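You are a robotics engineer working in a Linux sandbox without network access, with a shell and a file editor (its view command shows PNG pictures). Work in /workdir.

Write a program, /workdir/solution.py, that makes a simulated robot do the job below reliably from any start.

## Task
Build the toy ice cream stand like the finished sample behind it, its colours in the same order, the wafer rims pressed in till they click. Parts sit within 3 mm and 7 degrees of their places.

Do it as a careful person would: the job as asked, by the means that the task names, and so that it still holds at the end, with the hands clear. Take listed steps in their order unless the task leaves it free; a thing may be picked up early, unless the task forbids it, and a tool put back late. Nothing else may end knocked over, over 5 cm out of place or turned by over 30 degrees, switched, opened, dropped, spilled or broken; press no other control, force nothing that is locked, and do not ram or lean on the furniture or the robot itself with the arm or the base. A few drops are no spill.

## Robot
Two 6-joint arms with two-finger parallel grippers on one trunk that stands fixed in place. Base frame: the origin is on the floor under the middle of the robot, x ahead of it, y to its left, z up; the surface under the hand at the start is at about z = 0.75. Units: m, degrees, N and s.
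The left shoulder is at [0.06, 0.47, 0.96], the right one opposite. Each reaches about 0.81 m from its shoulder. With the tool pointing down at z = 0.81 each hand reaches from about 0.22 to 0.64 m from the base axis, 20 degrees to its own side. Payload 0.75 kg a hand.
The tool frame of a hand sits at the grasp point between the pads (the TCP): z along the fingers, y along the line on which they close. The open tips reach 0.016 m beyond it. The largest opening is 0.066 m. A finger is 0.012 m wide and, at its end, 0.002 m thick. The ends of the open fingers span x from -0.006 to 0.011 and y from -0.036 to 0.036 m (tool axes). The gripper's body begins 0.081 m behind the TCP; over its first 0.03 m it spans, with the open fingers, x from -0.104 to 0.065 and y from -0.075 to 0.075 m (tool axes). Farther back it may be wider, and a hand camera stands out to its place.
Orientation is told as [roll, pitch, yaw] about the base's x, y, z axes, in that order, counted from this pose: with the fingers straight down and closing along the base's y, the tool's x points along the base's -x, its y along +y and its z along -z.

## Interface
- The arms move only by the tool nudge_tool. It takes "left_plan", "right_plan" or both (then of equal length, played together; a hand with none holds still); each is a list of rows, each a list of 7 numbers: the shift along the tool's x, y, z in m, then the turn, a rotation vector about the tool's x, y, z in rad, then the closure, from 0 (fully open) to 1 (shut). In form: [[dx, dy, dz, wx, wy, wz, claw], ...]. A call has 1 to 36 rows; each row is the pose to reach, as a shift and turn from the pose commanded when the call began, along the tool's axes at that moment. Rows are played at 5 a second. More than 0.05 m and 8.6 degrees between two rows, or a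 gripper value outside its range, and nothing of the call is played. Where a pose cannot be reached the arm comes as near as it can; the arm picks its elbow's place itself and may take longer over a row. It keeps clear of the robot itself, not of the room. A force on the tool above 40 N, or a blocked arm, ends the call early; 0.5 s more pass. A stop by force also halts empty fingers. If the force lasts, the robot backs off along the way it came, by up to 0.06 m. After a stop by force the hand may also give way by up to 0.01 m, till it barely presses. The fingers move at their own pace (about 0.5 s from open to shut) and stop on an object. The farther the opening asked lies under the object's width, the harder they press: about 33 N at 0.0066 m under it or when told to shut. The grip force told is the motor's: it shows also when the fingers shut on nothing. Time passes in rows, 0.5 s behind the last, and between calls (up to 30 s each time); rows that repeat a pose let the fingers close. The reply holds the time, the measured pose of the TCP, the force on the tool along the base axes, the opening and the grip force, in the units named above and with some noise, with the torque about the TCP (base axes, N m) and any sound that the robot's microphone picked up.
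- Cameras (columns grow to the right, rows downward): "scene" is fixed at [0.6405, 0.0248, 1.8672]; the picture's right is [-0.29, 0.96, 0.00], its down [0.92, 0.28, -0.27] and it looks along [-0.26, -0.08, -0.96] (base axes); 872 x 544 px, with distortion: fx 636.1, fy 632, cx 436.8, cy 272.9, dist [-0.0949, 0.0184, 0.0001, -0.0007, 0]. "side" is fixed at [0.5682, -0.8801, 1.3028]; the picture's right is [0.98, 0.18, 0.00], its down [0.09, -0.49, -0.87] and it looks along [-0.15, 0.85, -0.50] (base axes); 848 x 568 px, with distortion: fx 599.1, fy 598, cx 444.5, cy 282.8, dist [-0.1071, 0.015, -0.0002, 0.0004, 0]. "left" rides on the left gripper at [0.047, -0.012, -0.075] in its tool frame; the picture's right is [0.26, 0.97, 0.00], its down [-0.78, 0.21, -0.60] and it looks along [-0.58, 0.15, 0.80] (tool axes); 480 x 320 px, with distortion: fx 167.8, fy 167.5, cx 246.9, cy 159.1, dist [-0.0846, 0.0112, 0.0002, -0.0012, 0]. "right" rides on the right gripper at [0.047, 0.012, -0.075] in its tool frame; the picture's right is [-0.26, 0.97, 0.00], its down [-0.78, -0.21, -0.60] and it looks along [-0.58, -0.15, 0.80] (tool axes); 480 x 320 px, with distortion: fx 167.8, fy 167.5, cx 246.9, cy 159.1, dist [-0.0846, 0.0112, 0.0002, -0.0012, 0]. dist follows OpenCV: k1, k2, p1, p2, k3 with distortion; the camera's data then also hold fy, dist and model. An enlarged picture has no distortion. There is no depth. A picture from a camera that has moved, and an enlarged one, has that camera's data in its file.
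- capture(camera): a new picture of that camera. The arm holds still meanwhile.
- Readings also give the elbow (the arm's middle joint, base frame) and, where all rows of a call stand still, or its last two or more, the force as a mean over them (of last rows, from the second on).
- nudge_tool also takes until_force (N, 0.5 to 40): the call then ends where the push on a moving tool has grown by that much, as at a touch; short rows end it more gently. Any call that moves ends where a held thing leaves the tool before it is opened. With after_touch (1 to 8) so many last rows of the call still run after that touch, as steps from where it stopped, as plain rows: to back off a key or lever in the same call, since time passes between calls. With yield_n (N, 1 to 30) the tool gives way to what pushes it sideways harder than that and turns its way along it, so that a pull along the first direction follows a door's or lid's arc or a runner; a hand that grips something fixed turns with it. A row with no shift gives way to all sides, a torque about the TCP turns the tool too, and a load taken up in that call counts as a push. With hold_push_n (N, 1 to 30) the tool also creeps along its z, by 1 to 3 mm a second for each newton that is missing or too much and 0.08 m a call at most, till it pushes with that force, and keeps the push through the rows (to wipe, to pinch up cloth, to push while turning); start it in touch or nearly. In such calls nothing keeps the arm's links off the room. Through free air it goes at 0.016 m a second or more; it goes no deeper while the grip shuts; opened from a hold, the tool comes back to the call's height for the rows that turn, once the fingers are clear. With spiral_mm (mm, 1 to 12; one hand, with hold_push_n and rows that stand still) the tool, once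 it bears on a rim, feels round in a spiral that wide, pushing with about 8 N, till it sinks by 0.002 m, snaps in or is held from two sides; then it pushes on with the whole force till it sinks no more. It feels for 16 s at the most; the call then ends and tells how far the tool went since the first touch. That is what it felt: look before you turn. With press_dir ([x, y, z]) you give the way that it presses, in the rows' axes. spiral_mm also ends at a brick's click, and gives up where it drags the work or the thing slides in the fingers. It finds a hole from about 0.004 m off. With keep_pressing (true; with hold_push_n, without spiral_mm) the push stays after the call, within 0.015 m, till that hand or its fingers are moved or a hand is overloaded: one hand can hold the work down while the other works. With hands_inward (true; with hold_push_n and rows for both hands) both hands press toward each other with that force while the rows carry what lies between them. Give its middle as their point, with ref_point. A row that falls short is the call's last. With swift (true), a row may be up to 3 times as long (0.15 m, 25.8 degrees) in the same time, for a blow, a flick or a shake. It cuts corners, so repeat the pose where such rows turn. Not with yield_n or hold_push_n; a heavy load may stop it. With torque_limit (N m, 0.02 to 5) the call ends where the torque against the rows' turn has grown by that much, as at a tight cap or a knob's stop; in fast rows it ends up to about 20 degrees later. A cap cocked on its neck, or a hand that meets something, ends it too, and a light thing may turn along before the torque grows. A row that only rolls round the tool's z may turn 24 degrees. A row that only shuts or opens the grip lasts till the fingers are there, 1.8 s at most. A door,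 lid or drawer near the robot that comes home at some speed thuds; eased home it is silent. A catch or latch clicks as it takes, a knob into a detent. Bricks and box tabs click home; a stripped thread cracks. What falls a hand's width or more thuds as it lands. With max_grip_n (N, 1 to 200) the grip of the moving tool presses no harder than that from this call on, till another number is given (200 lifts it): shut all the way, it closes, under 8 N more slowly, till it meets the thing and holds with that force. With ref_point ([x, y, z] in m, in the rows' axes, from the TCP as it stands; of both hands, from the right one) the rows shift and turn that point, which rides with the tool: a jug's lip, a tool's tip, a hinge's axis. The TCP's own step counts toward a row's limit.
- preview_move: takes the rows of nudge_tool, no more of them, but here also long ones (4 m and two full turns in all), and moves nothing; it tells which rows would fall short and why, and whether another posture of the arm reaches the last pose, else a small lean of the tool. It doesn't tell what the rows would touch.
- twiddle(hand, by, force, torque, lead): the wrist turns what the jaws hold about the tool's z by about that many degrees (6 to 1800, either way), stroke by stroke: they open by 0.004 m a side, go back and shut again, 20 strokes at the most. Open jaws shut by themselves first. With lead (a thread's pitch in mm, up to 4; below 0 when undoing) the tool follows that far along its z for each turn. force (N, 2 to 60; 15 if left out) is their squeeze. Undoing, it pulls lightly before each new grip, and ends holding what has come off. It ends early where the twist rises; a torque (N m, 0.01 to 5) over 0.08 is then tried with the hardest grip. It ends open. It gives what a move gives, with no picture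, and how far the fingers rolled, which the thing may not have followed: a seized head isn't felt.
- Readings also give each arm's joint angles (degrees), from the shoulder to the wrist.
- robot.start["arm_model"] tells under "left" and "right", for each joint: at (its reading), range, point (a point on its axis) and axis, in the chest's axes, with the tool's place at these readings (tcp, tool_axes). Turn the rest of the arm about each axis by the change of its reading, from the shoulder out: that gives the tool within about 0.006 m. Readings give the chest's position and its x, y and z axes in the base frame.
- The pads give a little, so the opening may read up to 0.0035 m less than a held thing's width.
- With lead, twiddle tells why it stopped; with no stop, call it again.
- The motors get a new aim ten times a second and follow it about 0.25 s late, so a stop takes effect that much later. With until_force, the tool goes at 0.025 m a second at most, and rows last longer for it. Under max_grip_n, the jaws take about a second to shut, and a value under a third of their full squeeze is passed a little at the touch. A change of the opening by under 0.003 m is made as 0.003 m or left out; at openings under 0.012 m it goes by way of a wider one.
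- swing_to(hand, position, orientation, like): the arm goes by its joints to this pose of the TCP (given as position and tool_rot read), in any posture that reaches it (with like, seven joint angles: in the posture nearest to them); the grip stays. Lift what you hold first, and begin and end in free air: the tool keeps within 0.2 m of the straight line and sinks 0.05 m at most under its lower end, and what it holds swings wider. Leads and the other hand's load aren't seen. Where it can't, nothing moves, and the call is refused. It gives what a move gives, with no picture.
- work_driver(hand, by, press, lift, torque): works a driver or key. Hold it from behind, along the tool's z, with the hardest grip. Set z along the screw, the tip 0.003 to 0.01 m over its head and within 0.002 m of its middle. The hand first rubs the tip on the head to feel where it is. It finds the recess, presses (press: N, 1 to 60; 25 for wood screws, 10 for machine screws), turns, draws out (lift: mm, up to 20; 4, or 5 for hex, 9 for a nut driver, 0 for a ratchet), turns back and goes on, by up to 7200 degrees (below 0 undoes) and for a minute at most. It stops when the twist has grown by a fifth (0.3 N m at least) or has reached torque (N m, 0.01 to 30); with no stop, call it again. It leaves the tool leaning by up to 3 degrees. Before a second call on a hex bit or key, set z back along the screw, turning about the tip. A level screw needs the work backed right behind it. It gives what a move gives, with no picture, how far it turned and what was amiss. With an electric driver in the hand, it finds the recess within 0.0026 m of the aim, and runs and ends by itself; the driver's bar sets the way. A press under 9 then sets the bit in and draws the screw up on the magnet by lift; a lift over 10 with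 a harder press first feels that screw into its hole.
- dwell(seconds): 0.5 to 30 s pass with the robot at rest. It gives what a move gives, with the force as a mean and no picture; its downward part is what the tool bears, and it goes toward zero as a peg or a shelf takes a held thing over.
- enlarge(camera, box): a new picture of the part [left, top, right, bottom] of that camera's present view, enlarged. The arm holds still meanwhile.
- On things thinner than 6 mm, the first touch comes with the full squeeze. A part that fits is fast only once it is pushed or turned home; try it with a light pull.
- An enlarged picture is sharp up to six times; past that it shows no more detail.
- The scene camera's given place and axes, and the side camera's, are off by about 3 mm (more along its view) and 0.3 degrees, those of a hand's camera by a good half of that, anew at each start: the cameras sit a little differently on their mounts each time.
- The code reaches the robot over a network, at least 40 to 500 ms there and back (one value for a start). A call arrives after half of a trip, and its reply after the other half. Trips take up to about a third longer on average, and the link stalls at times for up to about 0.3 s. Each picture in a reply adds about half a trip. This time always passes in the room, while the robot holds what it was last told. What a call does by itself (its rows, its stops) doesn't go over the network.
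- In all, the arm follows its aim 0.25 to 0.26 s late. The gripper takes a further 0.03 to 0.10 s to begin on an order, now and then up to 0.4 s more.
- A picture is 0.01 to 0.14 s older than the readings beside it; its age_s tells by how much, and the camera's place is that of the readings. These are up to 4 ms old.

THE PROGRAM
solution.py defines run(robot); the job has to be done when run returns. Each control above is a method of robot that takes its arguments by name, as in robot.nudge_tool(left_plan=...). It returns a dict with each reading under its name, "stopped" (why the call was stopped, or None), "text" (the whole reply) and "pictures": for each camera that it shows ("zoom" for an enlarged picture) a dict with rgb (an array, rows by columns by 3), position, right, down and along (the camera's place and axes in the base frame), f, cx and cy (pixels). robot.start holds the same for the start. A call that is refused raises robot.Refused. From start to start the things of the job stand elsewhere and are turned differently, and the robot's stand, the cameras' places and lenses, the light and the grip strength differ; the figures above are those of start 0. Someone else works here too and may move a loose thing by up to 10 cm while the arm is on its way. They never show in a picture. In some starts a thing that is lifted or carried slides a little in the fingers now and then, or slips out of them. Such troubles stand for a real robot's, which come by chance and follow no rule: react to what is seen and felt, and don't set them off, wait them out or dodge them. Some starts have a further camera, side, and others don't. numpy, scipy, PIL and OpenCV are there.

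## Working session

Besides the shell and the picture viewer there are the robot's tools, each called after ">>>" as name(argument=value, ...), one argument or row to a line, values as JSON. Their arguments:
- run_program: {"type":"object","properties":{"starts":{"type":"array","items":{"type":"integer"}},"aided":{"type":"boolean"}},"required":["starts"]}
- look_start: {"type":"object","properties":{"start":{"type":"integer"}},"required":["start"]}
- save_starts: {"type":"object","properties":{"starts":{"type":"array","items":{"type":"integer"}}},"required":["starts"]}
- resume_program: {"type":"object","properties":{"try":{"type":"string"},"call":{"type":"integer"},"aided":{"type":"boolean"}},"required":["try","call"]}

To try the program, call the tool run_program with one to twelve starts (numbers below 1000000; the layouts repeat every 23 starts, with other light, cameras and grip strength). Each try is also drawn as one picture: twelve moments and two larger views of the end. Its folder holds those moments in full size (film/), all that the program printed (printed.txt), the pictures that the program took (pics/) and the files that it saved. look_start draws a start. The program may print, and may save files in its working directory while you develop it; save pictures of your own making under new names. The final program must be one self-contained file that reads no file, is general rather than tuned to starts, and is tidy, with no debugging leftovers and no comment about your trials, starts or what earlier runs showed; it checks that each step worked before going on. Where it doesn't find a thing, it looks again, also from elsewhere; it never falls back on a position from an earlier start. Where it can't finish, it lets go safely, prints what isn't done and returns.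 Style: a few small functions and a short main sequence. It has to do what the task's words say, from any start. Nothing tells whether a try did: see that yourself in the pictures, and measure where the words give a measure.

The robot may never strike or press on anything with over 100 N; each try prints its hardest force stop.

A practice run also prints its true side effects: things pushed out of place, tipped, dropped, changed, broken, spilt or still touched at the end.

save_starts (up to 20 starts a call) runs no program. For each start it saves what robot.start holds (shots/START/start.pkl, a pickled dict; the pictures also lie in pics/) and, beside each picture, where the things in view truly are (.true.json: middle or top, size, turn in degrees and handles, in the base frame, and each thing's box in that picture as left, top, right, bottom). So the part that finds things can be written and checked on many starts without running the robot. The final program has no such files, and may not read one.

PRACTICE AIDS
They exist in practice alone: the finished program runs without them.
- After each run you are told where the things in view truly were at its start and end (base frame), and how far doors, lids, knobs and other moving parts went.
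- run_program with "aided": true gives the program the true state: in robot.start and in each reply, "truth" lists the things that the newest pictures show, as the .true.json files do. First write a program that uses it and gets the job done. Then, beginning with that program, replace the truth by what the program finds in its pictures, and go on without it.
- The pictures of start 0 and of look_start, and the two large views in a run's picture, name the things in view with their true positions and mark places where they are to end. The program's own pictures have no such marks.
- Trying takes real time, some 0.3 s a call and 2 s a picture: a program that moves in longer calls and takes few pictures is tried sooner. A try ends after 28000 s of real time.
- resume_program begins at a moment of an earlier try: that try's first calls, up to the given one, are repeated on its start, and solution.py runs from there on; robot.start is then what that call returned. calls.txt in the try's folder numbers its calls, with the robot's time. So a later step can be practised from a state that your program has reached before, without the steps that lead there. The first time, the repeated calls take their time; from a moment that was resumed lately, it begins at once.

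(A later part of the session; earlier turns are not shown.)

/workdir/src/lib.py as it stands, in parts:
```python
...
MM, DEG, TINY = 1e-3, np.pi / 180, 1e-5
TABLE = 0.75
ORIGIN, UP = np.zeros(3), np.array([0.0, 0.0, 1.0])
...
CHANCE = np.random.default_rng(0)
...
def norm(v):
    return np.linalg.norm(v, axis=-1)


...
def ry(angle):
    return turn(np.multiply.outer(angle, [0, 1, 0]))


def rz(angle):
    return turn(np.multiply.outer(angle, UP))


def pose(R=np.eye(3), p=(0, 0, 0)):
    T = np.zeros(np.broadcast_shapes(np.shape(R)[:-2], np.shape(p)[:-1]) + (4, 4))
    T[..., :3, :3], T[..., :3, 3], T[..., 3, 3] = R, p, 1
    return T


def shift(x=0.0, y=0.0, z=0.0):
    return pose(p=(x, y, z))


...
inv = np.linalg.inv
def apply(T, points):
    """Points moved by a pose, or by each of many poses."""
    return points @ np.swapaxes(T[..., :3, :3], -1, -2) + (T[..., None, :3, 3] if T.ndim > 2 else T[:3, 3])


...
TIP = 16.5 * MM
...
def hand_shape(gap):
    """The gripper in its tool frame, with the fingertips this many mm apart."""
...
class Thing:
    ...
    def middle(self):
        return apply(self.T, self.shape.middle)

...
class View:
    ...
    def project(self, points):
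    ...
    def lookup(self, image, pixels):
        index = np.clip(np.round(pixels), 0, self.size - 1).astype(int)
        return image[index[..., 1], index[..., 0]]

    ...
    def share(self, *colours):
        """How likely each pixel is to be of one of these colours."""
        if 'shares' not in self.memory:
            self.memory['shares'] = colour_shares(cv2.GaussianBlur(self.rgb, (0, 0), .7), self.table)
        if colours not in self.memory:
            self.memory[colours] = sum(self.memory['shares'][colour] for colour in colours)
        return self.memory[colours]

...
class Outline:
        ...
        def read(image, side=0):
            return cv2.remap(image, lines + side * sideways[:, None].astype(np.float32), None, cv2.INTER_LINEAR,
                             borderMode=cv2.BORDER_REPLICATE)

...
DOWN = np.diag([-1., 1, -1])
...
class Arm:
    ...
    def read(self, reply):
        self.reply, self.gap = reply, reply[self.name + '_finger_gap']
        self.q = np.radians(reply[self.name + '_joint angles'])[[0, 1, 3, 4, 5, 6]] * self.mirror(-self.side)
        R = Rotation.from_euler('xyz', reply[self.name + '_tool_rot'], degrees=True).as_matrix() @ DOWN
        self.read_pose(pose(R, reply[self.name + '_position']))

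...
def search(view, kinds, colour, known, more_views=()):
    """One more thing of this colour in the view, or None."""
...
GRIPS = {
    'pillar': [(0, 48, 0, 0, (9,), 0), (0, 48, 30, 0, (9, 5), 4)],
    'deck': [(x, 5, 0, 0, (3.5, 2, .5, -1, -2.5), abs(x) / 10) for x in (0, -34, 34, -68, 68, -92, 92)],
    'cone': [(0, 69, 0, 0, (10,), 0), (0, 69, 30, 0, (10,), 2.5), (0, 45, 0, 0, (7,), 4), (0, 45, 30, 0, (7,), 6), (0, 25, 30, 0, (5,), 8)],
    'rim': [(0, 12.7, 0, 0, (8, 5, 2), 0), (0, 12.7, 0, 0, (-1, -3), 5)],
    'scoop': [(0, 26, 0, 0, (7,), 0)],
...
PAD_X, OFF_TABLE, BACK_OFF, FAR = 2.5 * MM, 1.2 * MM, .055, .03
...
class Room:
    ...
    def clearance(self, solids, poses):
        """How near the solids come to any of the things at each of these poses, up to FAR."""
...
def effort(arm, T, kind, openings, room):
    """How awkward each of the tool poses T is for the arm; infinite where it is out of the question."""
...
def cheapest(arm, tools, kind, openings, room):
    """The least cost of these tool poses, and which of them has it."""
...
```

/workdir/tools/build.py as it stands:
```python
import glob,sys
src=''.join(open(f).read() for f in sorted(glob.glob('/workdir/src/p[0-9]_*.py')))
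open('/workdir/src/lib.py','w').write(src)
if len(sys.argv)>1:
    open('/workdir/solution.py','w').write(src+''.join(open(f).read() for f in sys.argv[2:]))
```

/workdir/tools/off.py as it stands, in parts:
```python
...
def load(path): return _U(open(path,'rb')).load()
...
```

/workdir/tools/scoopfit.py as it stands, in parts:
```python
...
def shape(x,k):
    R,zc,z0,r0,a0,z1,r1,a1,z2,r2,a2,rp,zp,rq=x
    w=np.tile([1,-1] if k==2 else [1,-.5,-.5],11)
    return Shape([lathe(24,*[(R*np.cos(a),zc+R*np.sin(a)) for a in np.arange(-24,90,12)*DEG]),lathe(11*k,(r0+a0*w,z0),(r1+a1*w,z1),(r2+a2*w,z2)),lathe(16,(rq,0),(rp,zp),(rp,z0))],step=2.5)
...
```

```bash
cd /workdir && cat src/p1_geometry.py | sed -n 1,290p
```

```text
"""Builds the toy ice cream stand like the sample behind it.

The overhead camera finds the parts.  The hand cameras tell where a hand truly is and how a part
sits in its fingers, by fitting the parts' known outlines to the picture.  Every grasp is planned
together with its placement, so that the arm can reach both and touches nothing else.
"""
import contextlib
import copy
import functools
import itertools

import cv2
import numpy as np
from scipy.optimize import least_squares, linear_sum_assignment
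from scipy.spatial.distance import cdist
from scipy.spatial.transform import Rotation

MM, DEG, TINY = 1e-3, np.pi / 180, 1e-5
TABLE = 0.75
ORIGIN, UP = np.zeros(3), np.array([0.0, 0.0, 1.0])
MM_AND_DEG = np.repeat([MM, DEG], 3)
CHANCE = np.random.default_rng(0)


class Failed(Exception):
    """A step did not work out."""


# ---------------------------------------------------------------- poses

def norm(v):
    return np.linalg.norm(v, axis=-1)


def unit(v):
    return v / np.maximum(norm(v), 1e-12)[..., None]


def turn(vector):
    """Rotation matrices of rotation vectors."""
    vector = np.array(vector, float)
    return Rotation.from_rotvec(vector.reshape(-1, 3)).as_matrix().reshape(vector.shape + (3,))


def rx(angle):
    return turn(np.multiply.outer(angle, [1, 0, 0]))


def ry(angle):
    return turn(np.multiply.outer(angle, [0, 1, 0]))


def rz(angle):
    return turn(np.multiply.outer(angle, UP))


def pose(R=np.eye(3), p=(0, 0, 0)):
    T = np.zeros(np.broadcast_shapes(np.shape(R)[:-2], np.shape(p)[:-1]) + (4, 4))
    T[..., :3, :3], T[..., :3, 3], T[..., 3, 3] = R, p, 1
    return T


def shift(x=0.0, y=0.0, z=0.0):
    return pose(p=(x, y, z))


def above(T, height):
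    return pose(p=np.multiply.outer(height, UP)) @ T


inv = np.linalg.inv


def apply(T, points):
    """Points moved by a pose, or by each of many poses."""
    return points @ np.swapaxes(T[..., :3, :3], -1, -2) + (T[..., None, :3, 3] if T.ndim > 2 else T[:3, 3])


def twist(x, pivot=ORIGIN):
    """The motion that turns by x[3:] about the pivot and shifts by x[:3]."""
    R = turn(x[..., 3:])
    return pose(R, pivot + x[..., :3] - R @ pivot)


def untwist(T, pivot=ORIGIN):
    return np.r_[apply(T, pivot) - pivot, Rotation.from_matrix(T[:3, :3]).as_rotvec()]


def apart(A, B):
    """Distance and angle between two poses."""
    x = untwist(B @ inv(A), A[:3, 3])
    return norm(x[:3]), norm(x[3:])


def tilt_of(T):
    return np.arccos(np.clip(T[..., 2, 2], -1, 1))


def wrap(angle):
    return (angle + np.pi) % (2 * np.pi) - np.pi


# ---------------------------------------------------------------- shapes (sizes in mm)

def ring(n, radius, z, x=0):
    a = np.arange(n) * 2 * np.pi / n
    return np.c_[x + radius * np.cos(a), radius * np.sin(a), np.full(n, z)] * MM


def hexagon(flats, z, x=0):
    return ring(6, flats / np.sqrt(3), z, x)


def oblong(x0, x1, y0, y1, z):
    return np.array([(x1, y1, z), (x0, y1, z), (x0, y0, z), (x1, y0, z)]) * MM


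def octagon(length, width, cut, z):
    a, b = length / 2, width / 2
    half = [(a, b - cut), (a - cut, b), (cut - a, b), (-a, b - cut)]
    return np.array([(s * x, s * y, z) for s in (1, -1) for x, y in half]) * MM


class Solid:
    """A convex body through a stack of outlines.  An edge is its two ends and two face normals."""

    def __init__(self, *outlines):
        V = np.array(outlines)
        W = np.roll(V, -1, 1)
        side = unit(np.cross(W[1:] - V[:-1], V[1:] - W[:-1]))
        cap = np.broadcast_to(UP, V[:1].shape)
        faces = np.concatenate([-cap, side, cap])
        normals = np.vstack([-UP, side.reshape(-1, 3), UP])
        anchors = np.vstack([V[0, 0], V[:-1].reshape(-1, 3), V[-1, 0]])
        self.normals, self.offsets = normals, (normals * anchors).sum(1)
        self.corners = V.reshape(-1, 3)
        self.middle = self.corners.mean(0)
        self.radius = norm(self.corners - self.middle).max()
        self.edges = np.concatenate([np.stack([V, W, faces[:-1], faces[1:]], 2).reshape(-1, 4, 3),
                                     np.stack([V[:-1], V[1:], side, np.roll(side, 1, 1)], 2).reshape(-1, 4, 3)])

    def distance(self, points):
        return (points @ self.normals.T - self.offsets).max(-1)


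def box(x0, x1, y0, y1, z0, z1):
    return Solid(oblong(x0, x1, y0, y1, z0), oblong(x0, x1, y0, y1, z1))


def lathe(n, *profile):
    return Solid(*[ring(n, radius, z) for radius, z in profile])


def hexagonal(*profile):
    return Solid(*[hexagon(flats, z) for flats, z in profile])


def hole_edges(outline):
    ends, up = np.roll(outline, -1, 0), np.broadcast_to(UP, outline.shape)
    return np.stack([outline, ends, up if outline[0, 2] else -up, unit(np.cross(up, ends - outline))], 1)


class Shape:
    """Solids with holes in their top or bottom, and points along the edges that show in pictures."""

    def __init__(self, solids, holes=(), step=2.5, top_only=False):
        self.solids, self.holes = solids, holes
        self.corners = np.vstack([s.corners for s in solids])
        self.middle = (self.corners.min(0) + self.corners.max(0)) / 2
        self.radius = norm(self.corners - self.middle).max()
        E = np.concatenate([s.edges for s in solids] + [hole_edges(h) for h in holes])
        if top_only:
            E = E[E[:, :2, 2].min(1) > self.corners[:, 2].max() - 1e-5]
        counts = np.maximum(1, np.round(norm(E[:, 1] - E[:, 0]) / (step * MM))).astype(int)
        t = np.concatenate([(np.arange(n) + .5) / n for n in counts])[:, None]
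        E = np.repeat(E, counts, 0)
        self.points, self.along = E[:, 0] * (1 - t) + E[:, 1] * t, unit(E[:, 1] - E[:, 0])
        self.faces = E[:, 2:]
        self.sharp = (E[:, 2] * E[:, 3]).sum(1) < .7
        self.skin = self.surface_points()

    def distance(self, points):
        return np.min([s.distance(points) for s in self.solids], 0)

    def surface_points(self, cell=6 * MM):
        """Points about a cell apart all over the surface, for keeping clear of it."""
        low, high = self.corners.min(0), self.corners.max(0)
        grid = np.stack(np.meshgrid(*[np.linspace(a, b, int((b - a) / cell) + 2) for a, b in zip(low, high)]), -1)
        found = [self.corners]
        for solid in self.solids:
            P = grid.reshape(-1, 3)
            P = P[np.abs(solid.distance(P)) < cell * .7]
            for _ in range(3):
                gaps = P @ solid.normals.T - solid.offsets
                P = P - solid.normals[gaps.argmax(1)] * gaps.max(1)[:, None]
            found.append(P)
        P = np.vstack(found)
        return P[np.unique(np.round(P / (cell * .6)), axis=0, return_index=True)[1]]


SOCKET_X, CONE_X = 108, 68
SHAPES = {
    'base': Shape([Solid(octagon(260, 92, 12, 0), octagon(260, 92, 12, 16))],
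                  [hexagon(25, 16, x) for x in (-SOCKET_X, SOCKET_X)], 4, top_only=True),
    'deck': Shape([Solid(octagon(244, 55.8, 8, 0), octagon(244, 55.8, 8, 10))],
                  [hexagon(flats, z, x) for x in (-CONE_X, 0, CONE_X) for flats, z in ((36, 10), (29.4, 0))]
                  + [ring(16, 6.8, 10, x) for x in (-SOCKET_X, SOCKET_X)], 4),
    'pillar': Shape([hexagonal((23.8, 0), (23.8, 63.2), (22.5, 63.9)), lathe(16, (6, 63.9), (6, 77), (4.05, 80))]),
    'cone': Shape([hexagonal((1.6, 0), (47.5, 69.5))], [hexagon(42, 69.5)]),
    'rim': Shape([hexagonal((34.8, 0), (41.6, 8.4)), hexagonal((50.9, 8.4), (50.9, 16), (49, 17))],
                 [ring(16, 8.5, 17)]),
    'scoop': Shape([lathe(24, *[(22.85 * np.cos(a), 28.9 + 22.85 * np.sin(a)) for a in np.arange(-24, 90, 12) * DEG]),
                    lathe(22, *[(np.tile([r + tooth, r - tooth], 11), z)
                                for r, tooth, z in ((21.1, 1, 14.05), (23.5, 1.15, 17), (23.3, .8, 23), (22, 0, 26))]),
                    lathe(16, (4.55, 0), (6.35, 2), (6.35, 14.05))], step=3),
    'rack': Shape([box(-108, 108, -28, 28, 56, 66), box(-108, 108, -42, 42, 0, 6),
                   box(-108, -98, -28, 28, 6, 56), box(98, 108, -28, 28, 6, 56)],
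                  [hexagon(36, 66, x) for x in (-CONE_X, 0, CONE_X)], 5),
    'board': Shape([box(-108, 108, -32, 32, 0, 19)], [ring(16, 7, 19, x) for x in (-CONE_X, 0, CONE_X)], 5),
    'plinth': Shape([box(-145, 145, -55, 55, 0, 50)], step=6),
}


TIP = 16.5 * MM


@functools.cache
def hand_shape(gap):
    """The gripper in its tool frame, with the fingertips this many mm apart."""
    sections = [(-70, -24, 29, 8.2, 26), (-48, -23, 29, 6.1, 25.5), (-20, -13.5, 19, 3.5, 17.5), (16.5, -.5, 10, 0, 2)]
    fingers = [Solid(*[oblong(x0, x1, *sorted((s * (gap / 2 + y0), s * (gap / 2 + y1))), z) for z, x0, x1, y0, y1 in sections])
               for s in (1, -1)]
    pads = [box(-6, 6, y, y + 3, -16, 16) for y in (gap / 2, -gap / 2 - 3)]
    return fingers + pads + [box(-24, 24, -79, 79, -96, -65), box(-38, 34, -64, 64, -100, -86), box(20, 69, -29, 29, -96, -61),
                             box(-113, -30, -28, 28, -140, -86), box(-39, 29, -39, 39, -225, -96)]


def hand_corners(gap):
    return np.vstack([solid.corners for solid in hand_shape(gap)])


class Thing:
    def __init__(self, kind, T, colour=None):
        self.kind, self.T, self.shape = kind, T, SHAPES[kind]
        self.colour = colour or COLOUR_OF[kind]

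    @property
    def middle(self):
        return apply(self.T, self.shape.middle)

    def at(self, T):
        return Thing(self.kind, T, self.colour)

    def sits_at(self, T, beside, higher):
        """Whether its middle is no farther beside where it would be at T, and no corner farther above."""
        rise = (apply(self.T, self.shape.corners) - apply(T, self.shape.corners))[:, 2]
        return norm((self.middle - apply(T, self.shape.middle))[:2]) < beside and -12 * MM < rise.min() and rise.max() < higher


def move_along(things, motion):
    for thing in things:
        thing.T = motion @ thing.T


COLOUR_OF = {'base': 'white', 'deck': 'teal', 'pillar': 'red', 'cone': 'brown', 'rim': 'tan',
             'rack': 'wood', 'board': 'wood', 'plinth': 'wood'}
FLAVOURS = ('pink', 'green', 'purple')

# Where each part belongs, in the frame of the base.
PILLAR_Z, DECK_Z, CONE_Z, RIM_Z, SCOOP_Z = np.array([4, 68, 26, 87.1, 89.7]) * MM


def place_of(kind, slot):
    across = {'pillar': SOCKET_X, 'deck': 0}.get(kind, CONE_X) * slot * MM
    return shift(across, 0, {'pillar': PILLAR_Z, 'deck': DECK_Z, 'cone': CONE_Z, 'rim': RIM_Z, 'scoop': SCOOP_Z}[kind])


def seats(holder, kind):
    """The poses of parts of this kind in the holes of a holder."""
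    height = {('rack', 'cone'): 14 * MM, ('board', 'scoop'): 5 * MM}.get((holder.kind, kind))
    return [holder.T @ shift(x * MM, 0, height) for x in (-CONE_X, 0, CONE_X) if height]


def sample_things(T, flavours=('any',) * 3):
    """The finished stand on its plinth."""
    base = T @ shift(z=50 * MM)
    things = [Thing('plinth', T), Thing('base', base)]
    things += [Thing(kind, base @ place_of(kind, slot)) for kind, slots in
               (('pillar', (-1, 1)), ('deck', (0,)), ('cone', (-1, 0, 1)), ('rim', (-1, 0, 1))) for slot in slots]
    return things + [Thing('scoop', base @ place_of('scoop', slot), f) for slot, f in zip((-1, 0, 1), flavours)]
```

```bash
cd /workdir && for r in 038_start59 049_start86 058_start98; do echo == $r; grep "PICK\|held thing left" runs/$r/log.txt | cut -c1-110 | head -6; done; echo; python - <<'E'
import re,glob
# in-hand jumps larger than 3 mm between successive looks, with truth error small (i.e. real slides)
import collections
cnt=collections.Counter(); tot=collections.Counter()
for f in sorted(glob.glob('runs/0[345]*/log.txt')):
    s=open(f).read()
    if 'DROP' in s or not ('built' in s or 'Not done' in s): continue
    kind=None;k=0;npick=0
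    for l in s.split('\n'):
        if ' PICK ' in l: kind=l.split('PICK ')[1].split()[0];k=0;npick+=1; tot[kind]+=1; usual='usual' in l
        m=re.search(r'in_hand gap \S+ \[(.*?)\]\[(.*?)\]',l)
        if 'lower q' in l: k=-99
        if m:
            k+=1
            d=[float(x) for x in m[1].split()];r=[float(x) for x in m[2].split()]
            if k>0 and usual and (sum(x*x for x in d)**.5>3.5) and '!!' not in l: print(f.split('/')[1],kind,'pick',npick,'look',k,l.strip()[:120])
print(tot)
E
```

```text
== 038_start59
#65 t=121 cpu=61 PICK cone brown [542.   54.7 777.7] tilt 72 right usual [ 0 69 30  0 10 40] w 54.0 tool 32 q 
#98 t=221 cpu=68 PICK pillar red [629.1 -81.3 790. ] tilt 0 right usual [ 0 48  0  0  9 30] w 23.8 tool 30 q [
#133 t=290 cpu=73 PICK pillar red [ 357.3 -225.8  790.1] tilt 0 right usual [  0  48   0   0   9 -10] w 23.8 t
#169 t=348 cpu=77 PICK pillar red [407.3  91.8 790.3] tilt 0 left usual [ 0 48  0  0  9  0] w 23.8 tool 0 q [-
#203 t=403 cpu=80 PICK deck teal [307.8  97.3 755.1] tilt 0 left usual [  0.    5.    0.    0.    0.5 -20. ] w
      #219 {} stopped in row 2 (left hand): the held thing left the tool; the commanded pose is now the measur
== 049_start86
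#65 t=107 cpu=47 PICK pillar red [304.8  65.1 790. ] tilt 0 left usual [ 0 48  0  0  9 10] w 23.8 tool 10 q [-
#100 t=192 cpu=49 PICK pillar red [ 369.5 -263.3  790. ] tilt 0 right usual [ 0 48  0  0  9  0] w 23.8 tool 0 
#132 t=241 cpu=55 PICK cone brown [333.2 -79.7 768.5] tilt 81 right usual [  0  69  30   0  10 -80] w 54.0 too
#167 t=293 cpu=57 PICK deck teal [382.1 -25.9 755. ] tilt 0 right usual [ 0  5  0  0 -1 30] w 55.8 tool 30 q [
      #181 {} stopped in row 5 (right hand): the held thing left the tool; the commanded pose is now the measu
Trying again: the right arm was stopped: stopped in row 5 (right hand): the held thing left the tool; the comm
== 058_start98
#67 t=111 cpu=55 PICK cone brown [631.5 134.4 761.3] tilt 71 left usual [   0   69   30    0   10 -110] w 54.0
#93 t=188 cpu=58 PICK pillar red [ 290.7 -108.4  790. ] tilt 0 left usual [  0  48   0   0   9 -20] w 23.8 too
#130 t=237 cpu=62 PICK pillar red [ 358.4 -110.1  790. ] tilt 0 right usual [ 0 48  0  0  9 10] w 23.8 tool 10
#166 t=292 cpu=65 PICK deck teal [306.4  64.2 755. ] tilt 0 left usual [ 0.   5.   0.   0.   0.5 20. ] w 55.8 
      #184 {} stopped in row 12 (left hand): the held thing left the tool; the commanded pose is now the measu
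Trying again: the left arm was stopped: stopped in row 12 (left hand): the held thing left the tool; the comma

030_start20 rim pick 11 look 2 #436 in_hand gap 49.9/50.9 [-3.3  0.   4.7][ 0.2  1.  -0. ] share 1.00  ERR[-1.5  0.4  0.3] -2.0 -0.5
030_start7 pillar pick 2 look 1 #127 in_hand gap 22.9/23.8 [ 4.2  0.1 -0.1][0.3 0.8 0.8] share 0.95 FAR ERR[-0.1  0.2  0.7] 0.7 -1.0
030_start7 pillar pick 2 look 2 #131 in_hand gap 22.9/23.8 [-1.9 -0.1  4.9][ 0.6  0.6 -0. ] share 0.93 FAR ERR[0.2 0.6 1. ] -0.2 -0.8
030_start7 cone pick 5 look 1 #221 in_hand gap 36.2/41.6 [-3.   0.1 -4.6][-0.5  0.6  0.3] share 0.97 FAR ERR[ 0.6  1.4 -0.5] 0.0 -
030_start7 rim pick 23 look 2 #652 in_hand gap 49.9/50.9 [-1.7 -0.   7.2][-0.2  4.8 -0.1] share 1.00 FAR ERR[ 0.1 -0.3  0.7] 0.7 -0.4
031_start7 cone pick 6 look 1 #226 in_hand gap 22.9/41.6 [13.1 -0.3 -3.4][ 2.3 -1.3  1.2] share 0.92 FAR ERR[ 0.3 -0.1 -0.7] -2.0 -
034_start10 deck pick 4 look 1 #197 in_hand gap 55.1/55.8 [ 3.4  0.1 -1.3][-0.1 -0.1  0.2] share 1.00  ERR[1.4 1.8 0.9] -0.1 0.5
035_start14 pillar pick 2 look 1 #105 in_hand gap 22.8/23.8 [-3.8  0.3  2.1][ 0.3 -3.2  0.6] share 1.00  ERR[-0.5 -0.2 -0.2] 0.0 -0.2
035_start14 cone pick 8 look 1 #286 in_hand gap 51.9/54.0 [1.1 0.8 3.9][-0.9  0.8 -0.1] share 1.00  ERR[-0.3 -0.4 -1.6] -0.1 -
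035_start16 cone pick 6 look 1 #261 in_hand gap 50.2/54.0 [-1.   1.4  3.1][ 0.1  2.  -1.4] share 0.97  ERR[ 0.5  1.3 -1.7] 1.7 -
035_start4 rim pick 13 look 2 #505 in_hand gap 49.9/50.9 [-1.  -0.2  5.1][-0.3  5.2 -0. ] share 0.95  ERR[-0.4 -1.   1.5] 3.2 -0.0
035_start4 scoop pick 15 look 2 #583 in_hand gap 45.2/48.0 [ 1.7 -0.1  3.1][ 0.1  0.7 -0.3] share 1.00  ERR[-0.2 -1.   0.4] -1.7 -
036_start9 rim pick 8 look 2 #318 in_hand gap 49.8/50.9 [-2.6 -0.1  3.4][-0.   0.8 -0.2] share 1.00  ERR[-0.2  0.3  1.5] -2.1 -0.4
036_start9 rim pick 10 look 2 #421 in_hand gap 49.8/50.9 [ 3.4 -0.   5.8][ 0.5 -1.3 -0.3] share 1.00 FAR ERR[ 0.1 -0.7 -0.2] 0.2 0.2
036_start9 scoop pick 12 look 1 #497 in_hand gap 45.5/48.0 [ 3.6  0.  -0.6][ 0.2  0.5 -0.2] share 0.91  ERR[-0.1 -0.4 -0.6] 3.5 -
037_start19 rim pick 11 look 2 #459 in_hand gap 49.5/50.9 [-2.7 -0.1 11.3][ 0.1 -2.  -0.1] share 0.98 FAR ERR[ 0.4 -1.2  1.1] -1.6 -0.2
037_start19 scoop pick 13 look 2 #549 in_hand gap 44.9/48.0 [ 2.5 -0.   2.8][-0.  -0.6 -0.2] share 0.97  ERR[-1.4 -0.1  0.5] -0.2 -
038_start58 cone pick 7 look 1 #288 in_hand gap 49.9/54.0 [-2.8  0.9  3.4][0.7 1.8 0. ] share 1.00  ERR[-0.3  0.8 -2. ] 2.6 -
038_start60 rim pick 11 look 2 #376 in_hand gap 49.7/50.9 [-0.7 -0.1 11.7][-0.5  5.5 -0.4] share 1.00 FAR ERR[-0.6 -0.9  0.1] 0.7 -0.5
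038_start65 rim pick 10 look 2 #404 in_hand gap 49.8/50.9 [-1.2 -0.1  3.6][ 0.2  3.6 -0.1] share 1.00  ERR[-0.3 -0.1  0.9] 0.9 -0.4
038_start65 scoop pick 12 look 2 #479 in_hand gap 45.1/48.0 [2.5 0.2 5.3][ 0.5  9.7 -0.5] share 0.92 FAR ERR[-1.9  0.5  0.8] 1.6 -
039_start67 deck pick 5 look 1 #178 in_hand gap 55.2/55.8 [-3.6 -0.4  0.1][-0.3 -0.1  0.1] share 1.00  ERR[-0.7  0.7  0.8] 0.2 0.0
049_start76 deck pick 4 look 2 #189 in_hand gap 55.4/55.8 [-0.1  0.   6. ][ 0.3  0.1 -0. ] share 1.00  ERR[1.  0.4 0.5] 0.1 0.1
049_start76 cone pick 6 look 1 #242 in_hand gap 35.5/31.4 [-2.8  0.2  3.8][-0.1 13.6  0.1] share 1.00 FAR ERR[ 0.3 -0.5  0.9] 0.4 -
049_start81 rim pick 12 look 2 #432 in_hand gap 49.8/50.9 [-1.2 -0.1  3.4][ 0.2  5.  -0.2] share 0.98  ERR[-0.5 -0.4  0.5] 0.6 -0.2
049_start87 rim pick 10 look 2 #364 in_hand gap 49.9/50.9 [-0.3 -0.   3.7][0.3 3.5 0.1] share 1.00  ERR[-0.6 -0.6  0. ] 0.4 -0.6
054_start73 deck pick 5 look 2 #209 in_hand gap 55.2/55.8 [-2.3  0.1  3.1][ 0.4 -0.3  0.3] share 1.00  ERR[-0.7 -0.7 -0.2] 0.5 0.1
054_start78 cone pick 5 look 1 #221 in_hand gap 53.1/54.0 [-2.9  0.4  2.3][0.5 0.  0.1] share 0.89  ERR[ 1.6 -0.3 -1.1] -0.7 -
055_start75 cone pick 7 look 1 #264 in_hand gap 52.4/54.0 [-3.5  1.1  1.2][1.5 0.4 0.3] share 1.00  ERR[ 1.3 -1.6 -1. ] -0.5 -
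055_start83 cone pick 2 look 1 #97 in_hand gap 39.1/41.6 [ 1.9 -0.1 -5.7][-0.1 -0.3  0.9] share 1.00  ERR[ 0.8 -0.9 -1.2] 0.0 -
056_start89 cone pick 3 look 1 #191 in_hand gap 52.4/54.0 [-2.8  1.5  2.9][0.  0.9 0.6] share 1.00  ERR[ 0.1 -1.1 -1. ] 1.8 -
056_start89 deck pick 4 look 1 #258 in_hand gap 55.1/55.8 [-3.3 -0.4  1.8][-0.4 -0.4 -0.1] share 0.98  ERR[0.1 1.3 0.7] -0.7 -0.3
056_start89 rim pick 8 look 2 #391 in_hand gap 49.8/50.9 [-1.4 -0.   3.5][ 0.1  2.9 -0.2] share 1.00  ERR[-1.2  0.2  0.4] 0.4 0.2
057_start92 deck pick 3 look 2 #156 in_hand gap 55.4/55.8 [ 0.2 -0.   5.9][ 0.1 -0.   0.1] share 1.00  ERR[-0.4 -0.   0.6] 0.2 0.1
058_start98 deck pick 5 look 4 #254 in_hand gap 55.4/55.8 [ 1.9 -0.   5.2][ 0.   0.3 -0. ] share 1.00  ERR[ 0.2 -0.6  0.4] -0.5 -0.3
Counter({'cone': 339, 'scoop': 218, 'rim': 196, 'pillar': 149, 'deck': 89})
```

```bash
cd /workdir; cat tools/off.py; cat > tools/t_reach.py <<'E'
exec(open('tools/off.py').read())
import glob,time
for r in (101,102,104):
    world=load(sorted(glob.glob(f'runs/059_start{r}/survey*.pkl'))[-1])[0]
    thing=min([t for t in world.loose if t.kind in GRIPS and t.middle[0]>world.base.middle[0]],key=lambda t:norm(t.middle-world.base.middle))
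    room=world.room(thing); print(r,thing.kind,thing.middle,apply(inv(world.base.T),thing.middle))
    for arm in world.arms:
      for a in range(0,360,45):
        d=rz(a*DEG)[:,0]; pts=apply(thing.T,thing.shape.skin); p=pts[np.argmax(pts@d-3*np.abs((pts-thing.middle)@np.cross(d,UP)))]+d*.008; p[2]=thing.middle[2]
        n=4000; R=rz(CHANCE.uniform(0,7,n))@ry(CHANCE.uniform(0,70,n)*DEG)@DOWN@rz(CHANCE.uniform(0,7,n))
        T=pose(R,p)@shift(-PAD_X,0,-TIP)
        e=effort(arm,T,'rim',0,room); i=np.flatnonzero(e<np.inf)
        if not len(i): continue
        c=room.clearance(hand_shape(0),T[i]); ok=i[c>.002]
        print('  ',arm.name,a,'reach',len(i),'clear',len(ok),'best clear %.1f'%(c.max()*1000), 'cost %.1f'%cheapest(arm,T[ok],'rim',0,room)[0] if len(ok) else '')
E
export OMP_NUM_THREADS=1 OPENBLAS_NUM_THREADS=1; time python tools/t_reach.py
```

```text
"""offline helpers: exec lib+hooks, load states and pictures of a run"""
import sys,glob,json,os,re
import numpy as np,cv2
os.system('python /workdir/tools/build.py')
exec(open('/workdir/src/lib.py').read()); 
_src=open('/workdir/dev/hooks.py').read()
import pickle
np.set_printoptions(precision=1,suppress=True,linewidth=200)
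class _S: pass
SPY=_S()
class _U(pickle.Unpickler):
    def persistent_load(s,p): return SPY if p[0]=='spy' else globals()[p[1]] if p[0]=='cls' else SHAPES[p[1]]
def _vs(s,d): s.__dict__.update(d); s.rgb=s.rgb.astype(np.float32)
View.__setstate__=_vs
def load(path): return _U(open(path,'rb')).load()
def pics(run):
    calls=[int(l.split()[0]) for l in open(run+'/calls.txt') if l.split()[-1] in('capture','enlarge')]
    fs=sorted(glob.glob(run+'/pics/*.png'),key=lambda f:int(os.path.basename(f).split('_')[0]))[4:]
    fs=[f for f in fs if not os.path.basename(f).startswith('000')]
    return dict(zip(calls,fs))
def picture(f):
    d=json.load(open(f[:-3]+'json')); d['rgb']=cv2.imread(f)[...,::-1]; return d
101 scoop [ 0.6 -0.   0.8] [-0.1  0.1  0. ]
   left 0 reach 17 clear 0 best clear -12.6 
   left 45 reach 80 clear 1 best clear 8.0 cost inf
   left 90 reach 202 clear 7 best clear 6.7 cost 4.6
   left 135 reach 261 clear 0 best clear 0.9 
   left 180 reach 231 clear 0 best clear -7.2 
   left 225 reach 119 clear 0 best clear -14.4 
   left 270 reach 21 clear 0 best clear -15.5 
   right 0 reach 128 clear 0 best clear -3.9 
   right 45 reach 78 clear 0 best clear -13.7 
   right 90 reach 162 clear 0 best clear -14.8 
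   right 135 reach 266 clear 0 best clear -15.1 
   right 180 reach 410 clear 0 best clear -14.9 
   right 225 reach 450 clear 0 best clear -12.7 
   right 270 reach 369 clear 0 best clear -9.7 
   right 315 reach 238 clear 0 best clear -2.3 
102 deck [ 0.6 -0.   0.8] [-0.   0.1  0. ]
   left 45 reach 41 clear 0 best clear -4.1 
   left 90 reach 553 clear 62 best clear 13.8 cost 2.0
   left 135 reach 304 clear 0 best clear -2.5 
   left 180 reach 132 clear 0 best clear -3.0 
   left 225 reach 56 clear 0 best clear -3.1 
   right 0 reach 240 clear 152 best clear 30.0 cost 1.5
   right 45 reach 142 clear 75 best clear 22.6 cost 2.0
   right 135 reach 411 clear 0 best clear -1.9 
   right 180 reach 605 clear 0 best clear -1.5 
   right 225 reach 762 clear 0 best clear -1.4 
   right 270 reach 1329 clear 806 best clear 17.4 cost 1.0
   right 315 reach 316 clear 149 best clear 30.0 cost 1.2
104 rim [0.6 0.  0.8] [0.  0.1 0. ]
   left 0 reach 19 clear 0 best clear -7.7 
   left 45 reach 114 clear 0 best clear -6.6 
   left 90 reach 223 clear 0 best clear -10.6 
   left 135 reach 287 clear 0 best clear -12.6 
   left 180 reach 316 clear 0 best clear -15.4 
   left 225 reach 137 clear 0 best clear -15.4 
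   left 270 reach 51 clear 0 best clear -18.5 
   left 315 reach 19 clear 0 best clear -26.2 
   right 180 reach 28 clear 0 best clear -15.4 
   right 225 reach 72 clear 0 best clear -14.5 
   right 270 reach 19 clear 0 best clear -15.3 
real	0m33.498s
user	0m32.236s
sys	0m0.495s
```

```bash
cd /workdir && python - <<'E'
import re,glob,numpy as np
n=0
for f in sorted(glob.glob('runs/0[345]*/log.txt')):
    s=open(f).read()
    if 'DROP' in s or not ('built' in s or 'Not done' in s): continue
    n+=1; last=None; np_=0; L=s.split('\n')
    for i,l in enumerate(L):
        if ' PICK ' in l:
            np_+=1; last=(l.split('PICK ')[1].split()[0],[float(x) for x in re.search(r'\[(.*?)\]',l)[1].split()])
        m=re.search(r'survey new: \[(.+)\] missing',l)
        if m and 'afresh' not in l:
            items=re.findall(r"\('(\w+)', \[(.*?)\], (\d+)\)",m[1])
            if len(items)<3:
                why=[x for x in L[max(0,i-4):i] if x.startswith('Trying')]
                for k,p,t in items:
                    p=np.array([float(x) for x in p.split(',')])
                    d=np.round(p-last[1]) if last and last[0]==k else ''
                    print(f.split('/')[1],'pick',np_,k,p,t,d,(why[-1][14:50] if why else '-'))
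        if 'FIND_STAND' in l: print(f.split('/')[1],'pick',np_,l.strip()[:70])
print(n)
E
```

```text
030_start20 pick 2 pillar [259. -51. 790.] 0 [0. 0. 0.] the pillar is not where it was
030_start7 pick 5 cone [289.  90. 761.] 72 [ 89. -92. -24.] -
030_start7 pick 7 cone [606.  38. 762.] 71 [11. -8.  0.] the fingers did not get the cone
030_start7 pick 9 cone [606.  30. 762.] 71 [-0. -8.  0.] the fingers did not get the cone
030_start7 pick 11 cone [607.  25. 762.] 72 [ 1. -5.  0.] the fingers did not get the cone
030_start7 pick 12 cone [604.  27. 762.] 72 [-3.  2.  0.] the cone cannot be put in its place 
030_start7 pick 13 cone [606.  25. 762.] 72 [ 2. -2. -0.] the fingers did not get the cone
030_start7 pick 17 cone [605.  -3. 762.] 72 [ -3. -14.  -0.] the fingers did not get the cone
030_start7 pick 18 cone [604. -13. 762.] 72 [ -0. -10.   0.] the fingers did not get the cone
030_start7 pick 19 cone [ 449. -323.  765.] 74 [-155. -310.    4.] -
031_start2 pick 8 rim [478. 211. 759.] 0 [-5. 53.  0.] the rim is not where it was
031_start7 pick 5 cone [196. 219. 786.] 180 [-4. 37.  0.] the left arm was stopped: stopped in
031_start7 pick 7 cone [328. 147. 760.] 71 [-267.  101.   -1.] -
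031_start7 pick 8 cone [285. 504. 760.] 72 [  1.  -0. -16.] the cone is not where it was
031_start7 pick 15 scoop [ 205. -191.  776.] 0 [-152.   41.    0.] the scoop is not where it was
031_start7 pick 19 scoop [325. 274. 774.] 110 [ 37. 124.  -3.] -
031_start8 pick 5 cone [573. 240. 811.] 1 [173. -64.  50.] the cone does not sit in its place
034_start10 pick 1 cone [280.  -6. 760.] 71 [-352.  -44.   -1.] -
034_start10 pick 12 scoop [ 393. -257.  775.] 54 [-52.  83.  -1.] the scoop is not where it was
034_start3 pick 6 rim [368. 308. 759.] 0  -
034_start3 pick 9 rim [406. 448. 759.] 0 [116.  38.   0.] -
035_start12 pick 1 scoop [643.  -4. 774.] 117 [  7. -96.  -2.] the scoop is not where it was
035_start12 pick 15 scoop [643.  -4. 774.] 117 [226. 256.  -2.] -
035_start12 pick 15 scoop [643.  -4. 774.] 117 [226. 256.  -2.] -
035_start14 pick 3 pillar [269.  12. 790.] 0 [0. 0. 0.] the pillar is not where it was
035_start14 pick 6 cone [286. 304. 760.] 72 [-346.   30.   -1.] -
035_start14 pick 7 cone [283. 405. 762.] 72 [-79.  40.   0.] -
035_start16 pick 5 rim [295. 218. 759.] 0  -
036_start18 pick 11 rim [419. 453. 759.] 0 [ 6. 92.  0.] the rim is not where it was
036_start19 pick 9 rim [467. 374. 759.] 0 [81. 32.  0.] the rim is not where it was
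036_start19 pick 10 cone [ 499. -110.  769.] 72  -
036_start19 pick 10 rim [293. 346. 759.] 0 [-174.  -28.    0.] -
036_start19 pick 11 cone [ 499. -110.  769.] 72 [ 0.  0. -0.] the cone is not where it was
036_start19 pick 12 cone [ 499. -110.  769.] 72 [ 0.  0. -0.] the cone is not where it was
036_start19 pick 13 cone [ 499. -110.  768.] 72 [ 0.  0. -1.] the cone is not where it was
036_start19 pick 14 cone [ 499. -110.  769.] 72 [0. 0. 1.] the cone is not where it was
036_start19 pick 15 cone [ 499. -110.  768.] 72 [ 0.  0. -1.] the fingers did not get the cone
036_start19 pick 16 cone [ 499. -110.  769.] 72 [0. 0. 1.] the cone is not where it was
036_start19 pick 17 cone [ 499. -110.  769.] 72 [ 0.  0. -0.] the cone is not where it was
036_start19 pick 18 cone [ 499. -110.  769.] 72 [ 0.  0. -0.] the cone is not where it was
036_start19 pick 19 cone [ 499. -110.  769.] 72 [0. 0. 0.] the cone is not where it was
036_start19 pick 20 cone [ 499. -110.  768.] 72 [ 0.  0. -1.] the cone is not where it was
036_start19 pick 21 cone [ 499. -110.  769.] 72 [0. 0. 1.] the cone is not where it was
036_start19 pick 22 cone [ 499. -110.  769.] 72 [0. 0. 0.] the cone is not where it was
036_start9 pick 6 cone [291. -54. 760.] 72 [  -7. -249.   -7.] -
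036_start9 pick 6 rim [355. 157. 759.] 0  -
037_start12 pick 6 deck [342. -36. 755.] 0 [-40. -79.   0.] the fingers did not get the deck
037_start12 pick 6 cone [282. 107. 764.] 71  the fingers did not get the deck
037_start12 pick 12 cone [528.  52. 813.] 4  -
037_start12 pick 12 cone [523.  51. 801.] 4  no part that is needed is found with
037_start12 pick 12 cone [524.  51. 800.] 3  no part that is needed is found with
037_start21 pick 4 deck [392. -18. 755.] 0 [16.  8.  0.] the fingers did not get the deck
038_start58 pick 1 scoop [612.   2. 773.] 38 [-20. -88.  -3.] the scoop is not where it was
038_start59 pick 5 deck [317.  90. 755.] 0 [ 9. -7. -0.] the left arm was stopped: stopped in
038_start60 pick 15 scoop [ 439. -443.  774.] 116 [ -2. -55.  -2.] the scoop is not where it was
038_start61 pick 4 cone [508. 326. 760.] 72 [ 9. 43. -4.] -
039_start62 pick 5 rim [307. 221. 759.] 0  -
039_start63 pick 5 cone [443.  99. 763.] 72 [14. 40.  2.] the fingers did not get the cone
039_start63 pick 15 scoop [ 629. -450.  773.] 39 [ 15. -92.  -3.] the scoop is not where it was
039_start66 pick 2 pillar [251. -50. 790.] 0 [0. 1. 0.] the pillar is not where it was
039_start66 pick 7 cone [558.  16. 811.] 2 [  39. -115.   49.] -
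049_start76 pick 7 cone [293. 580. 785.] 180 [-315.   79.   23.] -
049_start76 pick 10 cone [287. 502. 759.] 72 [ -5. -78. -24.] -
049_start86 pick 4 deck [481.   9. 755.] 0 [99. 35.  0.] the right arm was stopped: stopped i
049_start86 pick 4 cone [398.  59. 762.] 72  the right arm was stopped: stopped i
050_start86 pick 0 deck [484.   4. 771.] 0  -
050_start86 pick 0 cone [398.  59. 762.] 72  -
052_start70 pick 0 deck [447.  68. 769.] 172  -
052_start70 pick 2 deck [282. 140. 798.] 21 [-47.  -7.  40.] -
053_start70 pick 0 deck [447.  68. 769.] 171  -
053_start70 pick 2 deck [373.  87. 755.] 0 [ 2. -9.  0.] -
053_start70 pick 3 deck [369.  98. 755.] 0 [-4. 12.  0.] -
054_start74 pick 0 deck [354.  35. 755.] 0  -
054_start74 pick 1 deck [354.  35. 755.] 0  -
054_start74 pick 2 deck [354.  35. 755.] 0  -
054_start74 pick 3 deck [354.  35. 755.] 0  -
054_start74 pick 4 deck [354.  36. 755.] 0  -
054_start74 pick 11 FIND_STAND [-3.2  0.   0. ][ 0.   0.  -0.1] ERR[ 1.  0. -0.] 0.0 -0.4
054_start75 pick 4 deck [314.  64. 781.] 54 [ 0. -0. -0.] the deck is not where it was
054_start75 pick 5 deck [314.  64. 781.] 54 [ 0. -0. -0.] the deck is not where it was
054_start75 pick 7 deck [314.  63. 781.] 56 [ 0. -1.  0.] the deck is not where it was
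054_start75 pick 9 deck [314.  63. 781.] 56 [-0.  0. -0.] the deck is not where it was
055_start79 pick 4 deck [ 636. -249.  755.] 0 [  5. -99.   0.] the deck is not where it was
055_start82 pick 2 deck [297.  96. 755.] 0  -
055_start82 pick 3 deck [297.  96. 755.] 0  -
056_start79 pick 4 deck [ 650. -215.  755.] 0 [ 19. -65.   0.] the right hand cannot get there
056_start79 pick 5 deck [ 650. -215.  755.] 0 [-0. -0.  0.] the deck is not where it was
056_start79 pick 7 deck [ 649. -215.  755.] 0 [-1. -0.  0.] the right hand is held up
056_start85 pick 5 FIND_STAND [2.7 0.4 0. ][-0.  0. -1.] ERR[-0.1 -0.5 -0.2] 0.0 -0.8
056_start85 pick 5 rim [302. 219. 759.] 0  -
056_start85 pick 6 FIND_STAND [ 6.4 -0.7  0. ][-0.  -0.   0.1] ERR[-0.1  0.4 -0.2] 0.0 -0
056_start85 pick 12 scoop [ 623. -246.  774.] 116 [-42. -64.  -2.] the scoop is not where it was
056_start88 pick 0 deck [366. -13. 755.] 0  -
056_start88 pick 1 deck [366. -13. 755.] 0  -
056_start88 pick 2 deck [366. -13. 755.] 0  -
056_start88 pick 3 deck [366. -13. 755.] 0  -
056_start89 pick 1 deck [396.  40. 755.] 0  -
056_start89 pick 3 deck [396.  40. 755.] 0  -
057_start91 pick 11 scoop [531.  97. 775.] 140 [-48. -29.  -1.] the scoop is not where it was
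057_start91 pick 12 scoop [402. 315. 774.] 117 [-129.  218.   -1.] -
057_start94 pick 2 pillar [ 286. -251.  790.] 0 [-421.  -14.    4.] -
057_start94 pick 3 deck [ 320. -126.  755.] 0  -
057_start94 pick 4 deck [ 320. -126.  755.] 0  -
057_start94 pick 7 FIND_STAND [2.5 1.4 0. ][-0.   0.  -1.2] ERR[-0.6 -0.7 -0.2] 0.0 -0.6
057_start95 pick 0 deck [386.  62. 755.] 0  -
057_start95 pick 2 deck [386.  62. 755.] 0  -
058_start68 pick 1 deck [317.  45. 755.] 0  -
058_start68 pick 2 deck [317.  45. 755.] 0  -
058_start68 pick 5 FIND_STAND [ 8.   0.3 -0. ][ 0.  -0.  -0.1] ERR[-0.1 -1.2 -0.1] 0.0 0.
058_start97 pick 2 deck [361.  37. 755.] 0  -
058_start97 pick 9 rim [379. 252. 759.] 0 [-68.   5.   0.] the rim is not where it was
058_start98 pick 4 deck [369.  41. 764.] 4 [ 63. -23.   9.] the left arm was stopped: stopped in
058_start98 pick 13 scoop [ 672. -265.  773.] 38 [ -2. -99.  -3.] the scoop is not where it was
058_start99 pick 0 deck [305. 140. 755.] 0  -
058_start99 pick 1 deck [305. 140. 755.] 0  -
058_start99 pick 2 deck [305. 140. 755.] 0  -
058_start99 pick 3 deck [305. 140. 755.] 0  -
058_start99 pick 5 cone [283.  61. 762.] 72 [  81. -131.  -24.] -
058_start99 pick 10 rim [324. 296. 759.] 0 [-67.  -5.   0.] the rim is not where it was
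69
```

```bash
cd /workdir && cat tools/t_plan.py
```

```text
exec(open('/workdir/tools/off.py').read())
import time
class R0:
    start=pickle.load(open('/workdir/shots/0/start.pkl','rb'))
def make(n):
    sample,base,loose,errors,flavours,clutter=pickle.load(open(f'/workdir/v/begin{n}.pkl','rb'))
    w=World(R0); w.sample=[Thing(*k) for k in sample]; w.base=Thing(*base); w.loose=[Thing(*k) for k in loose]; w.flavours=flavours; w.close_up=lambda t:1; w.seen_from_above=lambda *a:1; w.clutter=clutter
    for a,e in zip(w.arms,errors): a.errors=e; a.q=PARK*a.mirror(a.side)
    return w
def lean_of(G): return np.arctan2(-G[:2,2]@(rz(np.pi/2)@G[:3,1])[:2],-G[2,2])/DEG
def one(n):
    t0=time.time(); w=make(n%23); out=[]; worst=0
    if 2300<=n<4600:
        rng=np.random.default_rng(n); E=np.load('/workdir/v/armerrors.npy').reshape(-1,18)
        for a in w.arms:
            a.errors=a.errors.copy(); a.errors[1:6]=E[rng.integers(len(E)),1:6]*1.2; a.errors[6:9]+=rng.normal(size=3)*[.002,.002,.001]
    elif n>=23:
        rng=np.random.default_rng(n)
        for t in [w.loose[i] for i in rng.choice(len(w.loose),3,replace=False)]:
            if t.kind in GRIPS and not any(lies_over(t,o) or lies_over(o,t) for o in w.things(t)):
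                for _ in range(30):
                    a=rng.uniform(0,7); T=shift(*(rng.uniform(.05,.1)*np.array([np.cos(a),np.sin(a),0])))@t.T
                    if w.room(t).clearance(t.shape.solids,T[None])>.01 and .26<T[0,3]<.68: t.T=T; break
    for i in range(30):
        if not w.open_places(): break
        m=next(filter(None,moves(w,0)),None)
        if not m: out.append('STUCK %s %s'%(w.open_places(),[(t.middle*1000).round() for t in w.loose if t.kind==w.open_places()[0][0]])); break
        thing,arm,grip,T,place=m; room=w.room(thing)
        c1=cheapest(arm,T[None],thing.kind,grip.opening,room)[0]
        arm.load,arm.hold=thing.at(inv(grip.G)),grip; p=best_release(arm,[place],room); arm.load=None
        c2=cheapest(arm,(p.T@grip.G)[None],thing.kind,grip.opening,room)[0]
        thing.T=p.T if place.rest is place else place.rest.T; built=place.support is w.base and w.take_on(thing)
        s=thing.kind[:2]+arm.name[0].upper()+('' if built else '>'+(place.support.kind[:2] if place.support else 't' if place.rest is place else 'TIP'))
        if grip.cost>=3 or max(c1,c2)>7: s+='(%s%.0f %.0f/%.0f)'%('w' if grip.usual else 'I',grip.figures[0] or grip.width*1000,c1,c2)
        out.append(s)
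    return f'{n}: {len(out)} {time.time()-t0:.0f}s '+' '.join(out)
if __name__=='__main__':
    from multiprocessing import Pool
    for x in Pool(2).imap(one,[int(a) for a in sys.argv[1:]] or range(23)): print(x,flush=True)
```

```bash
cd /workdir && cat > tools/t_edge.py <<'E'
exec(open('tools/off.py').read())
import glob
np.set_printoptions(precision=3)
for f in sorted(glob.glob('runs/05[4-8]*/')):
    world=load(sorted(glob.glob(f+'survey*.pkl'))[-1])[0]; v=world.view; s=world.sample[0].T
    xs=np.arange(.05,.4,.002); ys=np.arange(-.3,.31,.02)+s[1,3]
    P=np.stack(np.meshgrid(xs,ys,[TABLE]),-1)[:,:,0]
    t=np.median(v.lookup(v.share('table'),v.project(P)),0)
    print(f[5:16],'sample',s[:2,3],'edge %.3f'%xs[np.argmax(t>.5)],'diff %.3f'%(s[0,3]-xs[np.argmax(t>.5)]),'eye',v.eye)
E
python tools/t_edge.py
```

```text
054_start73 sample [0.756 0.046] edge 0.206 diff 0.550 eye [ 0.757 -0.082  1.76 ]
054_start74 sample [0.752 0.049] edge 0.200 diff 0.552 eye [0.602 0.039 1.832]
054_start75 sample [0.753 0.05 ] edge 0.202 diff 0.551 eye [0.671 0.095 1.762]
054_start77 sample [0.754 0.153] edge 0.202 diff 0.552 eye [ 0.637 -0.105  2.219]
054_start78 sample [ 0.754 -0.05 ] edge 0.202 diff 0.552 eye [0.628 0.14  1.941]
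055_start75 sample [0.753 0.05 ] edge 0.202 diff 0.551 eye [0.672 0.095 1.762]
055_start79 sample [ 0.751 -0.048] edge 0.200 diff 0.551 eye [0.616 0.15  1.894]
055_start80 sample [ 0.796 -0.   ] edge 0.242 diff 0.554 eye [ 0.624 -0.298  1.881]
055_start82 sample [0.748 0.044] edge 0.196 diff 0.552 eye [0.556 0.314 1.894]
055_start83 sample [0.751 0.054] edge 0.200 diff 0.551 eye [0.473 0.381 1.781]
056_start79 sample [ 0.751 -0.048] edge 0.200 diff 0.551 eye [0.616 0.15  1.894]
056_start85 sample [0.703 0.049] edge 0.174 diff 0.529 eye [0.569 0.294 2.183]
056_start88 sample [ 0.745 -0.048] edge 0.164 diff 0.581 eye [0.632 0.216 1.803]
056_start89 sample [0.752 0.052] edge 0.202 diff 0.550 eye [0.631 0.254 1.866]
056_start90 sample [ 0.751 -0.056] edge 0.202 diff 0.549 eye [-0.126 -0.067  2.182]
057_start91 sample [0.754 0.046] edge 0.204 diff 0.550 eye [0.303 0.4   1.863]
057_start92 sample [0.707 0.004] edge 0.174 diff 0.533 eye [ 0.486 -0.23   1.878]
057_start93 sample [0.751 0.049] edge 0.200 diff 0.551 eye [0.69  0.109 1.772]
057_start94 sample [ 0.749 -0.053] edge 0.198 diff 0.551 eye [ 0.663 -0.119  1.852]
057_start95 sample [0.753 0.045] edge 0.202 diff 0.551 eye [0.662 0.252 1.764]
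058_start68 sample [0.757 0.054] edge 0.206 diff 0.551 eye [ 0.657 -0.025  1.853]
058_start96 sample [0.747 0.045] edge 0.194 diff 0.553 eye [ 0.514 -0.101  1.823]
058_start97 sample [0.759 0.05 ] edge 0.210 diff 0.549 eye [ 0.596 -0.087  1.832]
058_start98 sample [0.754 0.05 ] edge 0.200 diff 0.554 eye [ 0.439 -0.069  1.805]
058_start99 sample [0.704 0.11 ] edge 0.176 diff 0.528 eye [ 0.571 -0.073  1.881]
```

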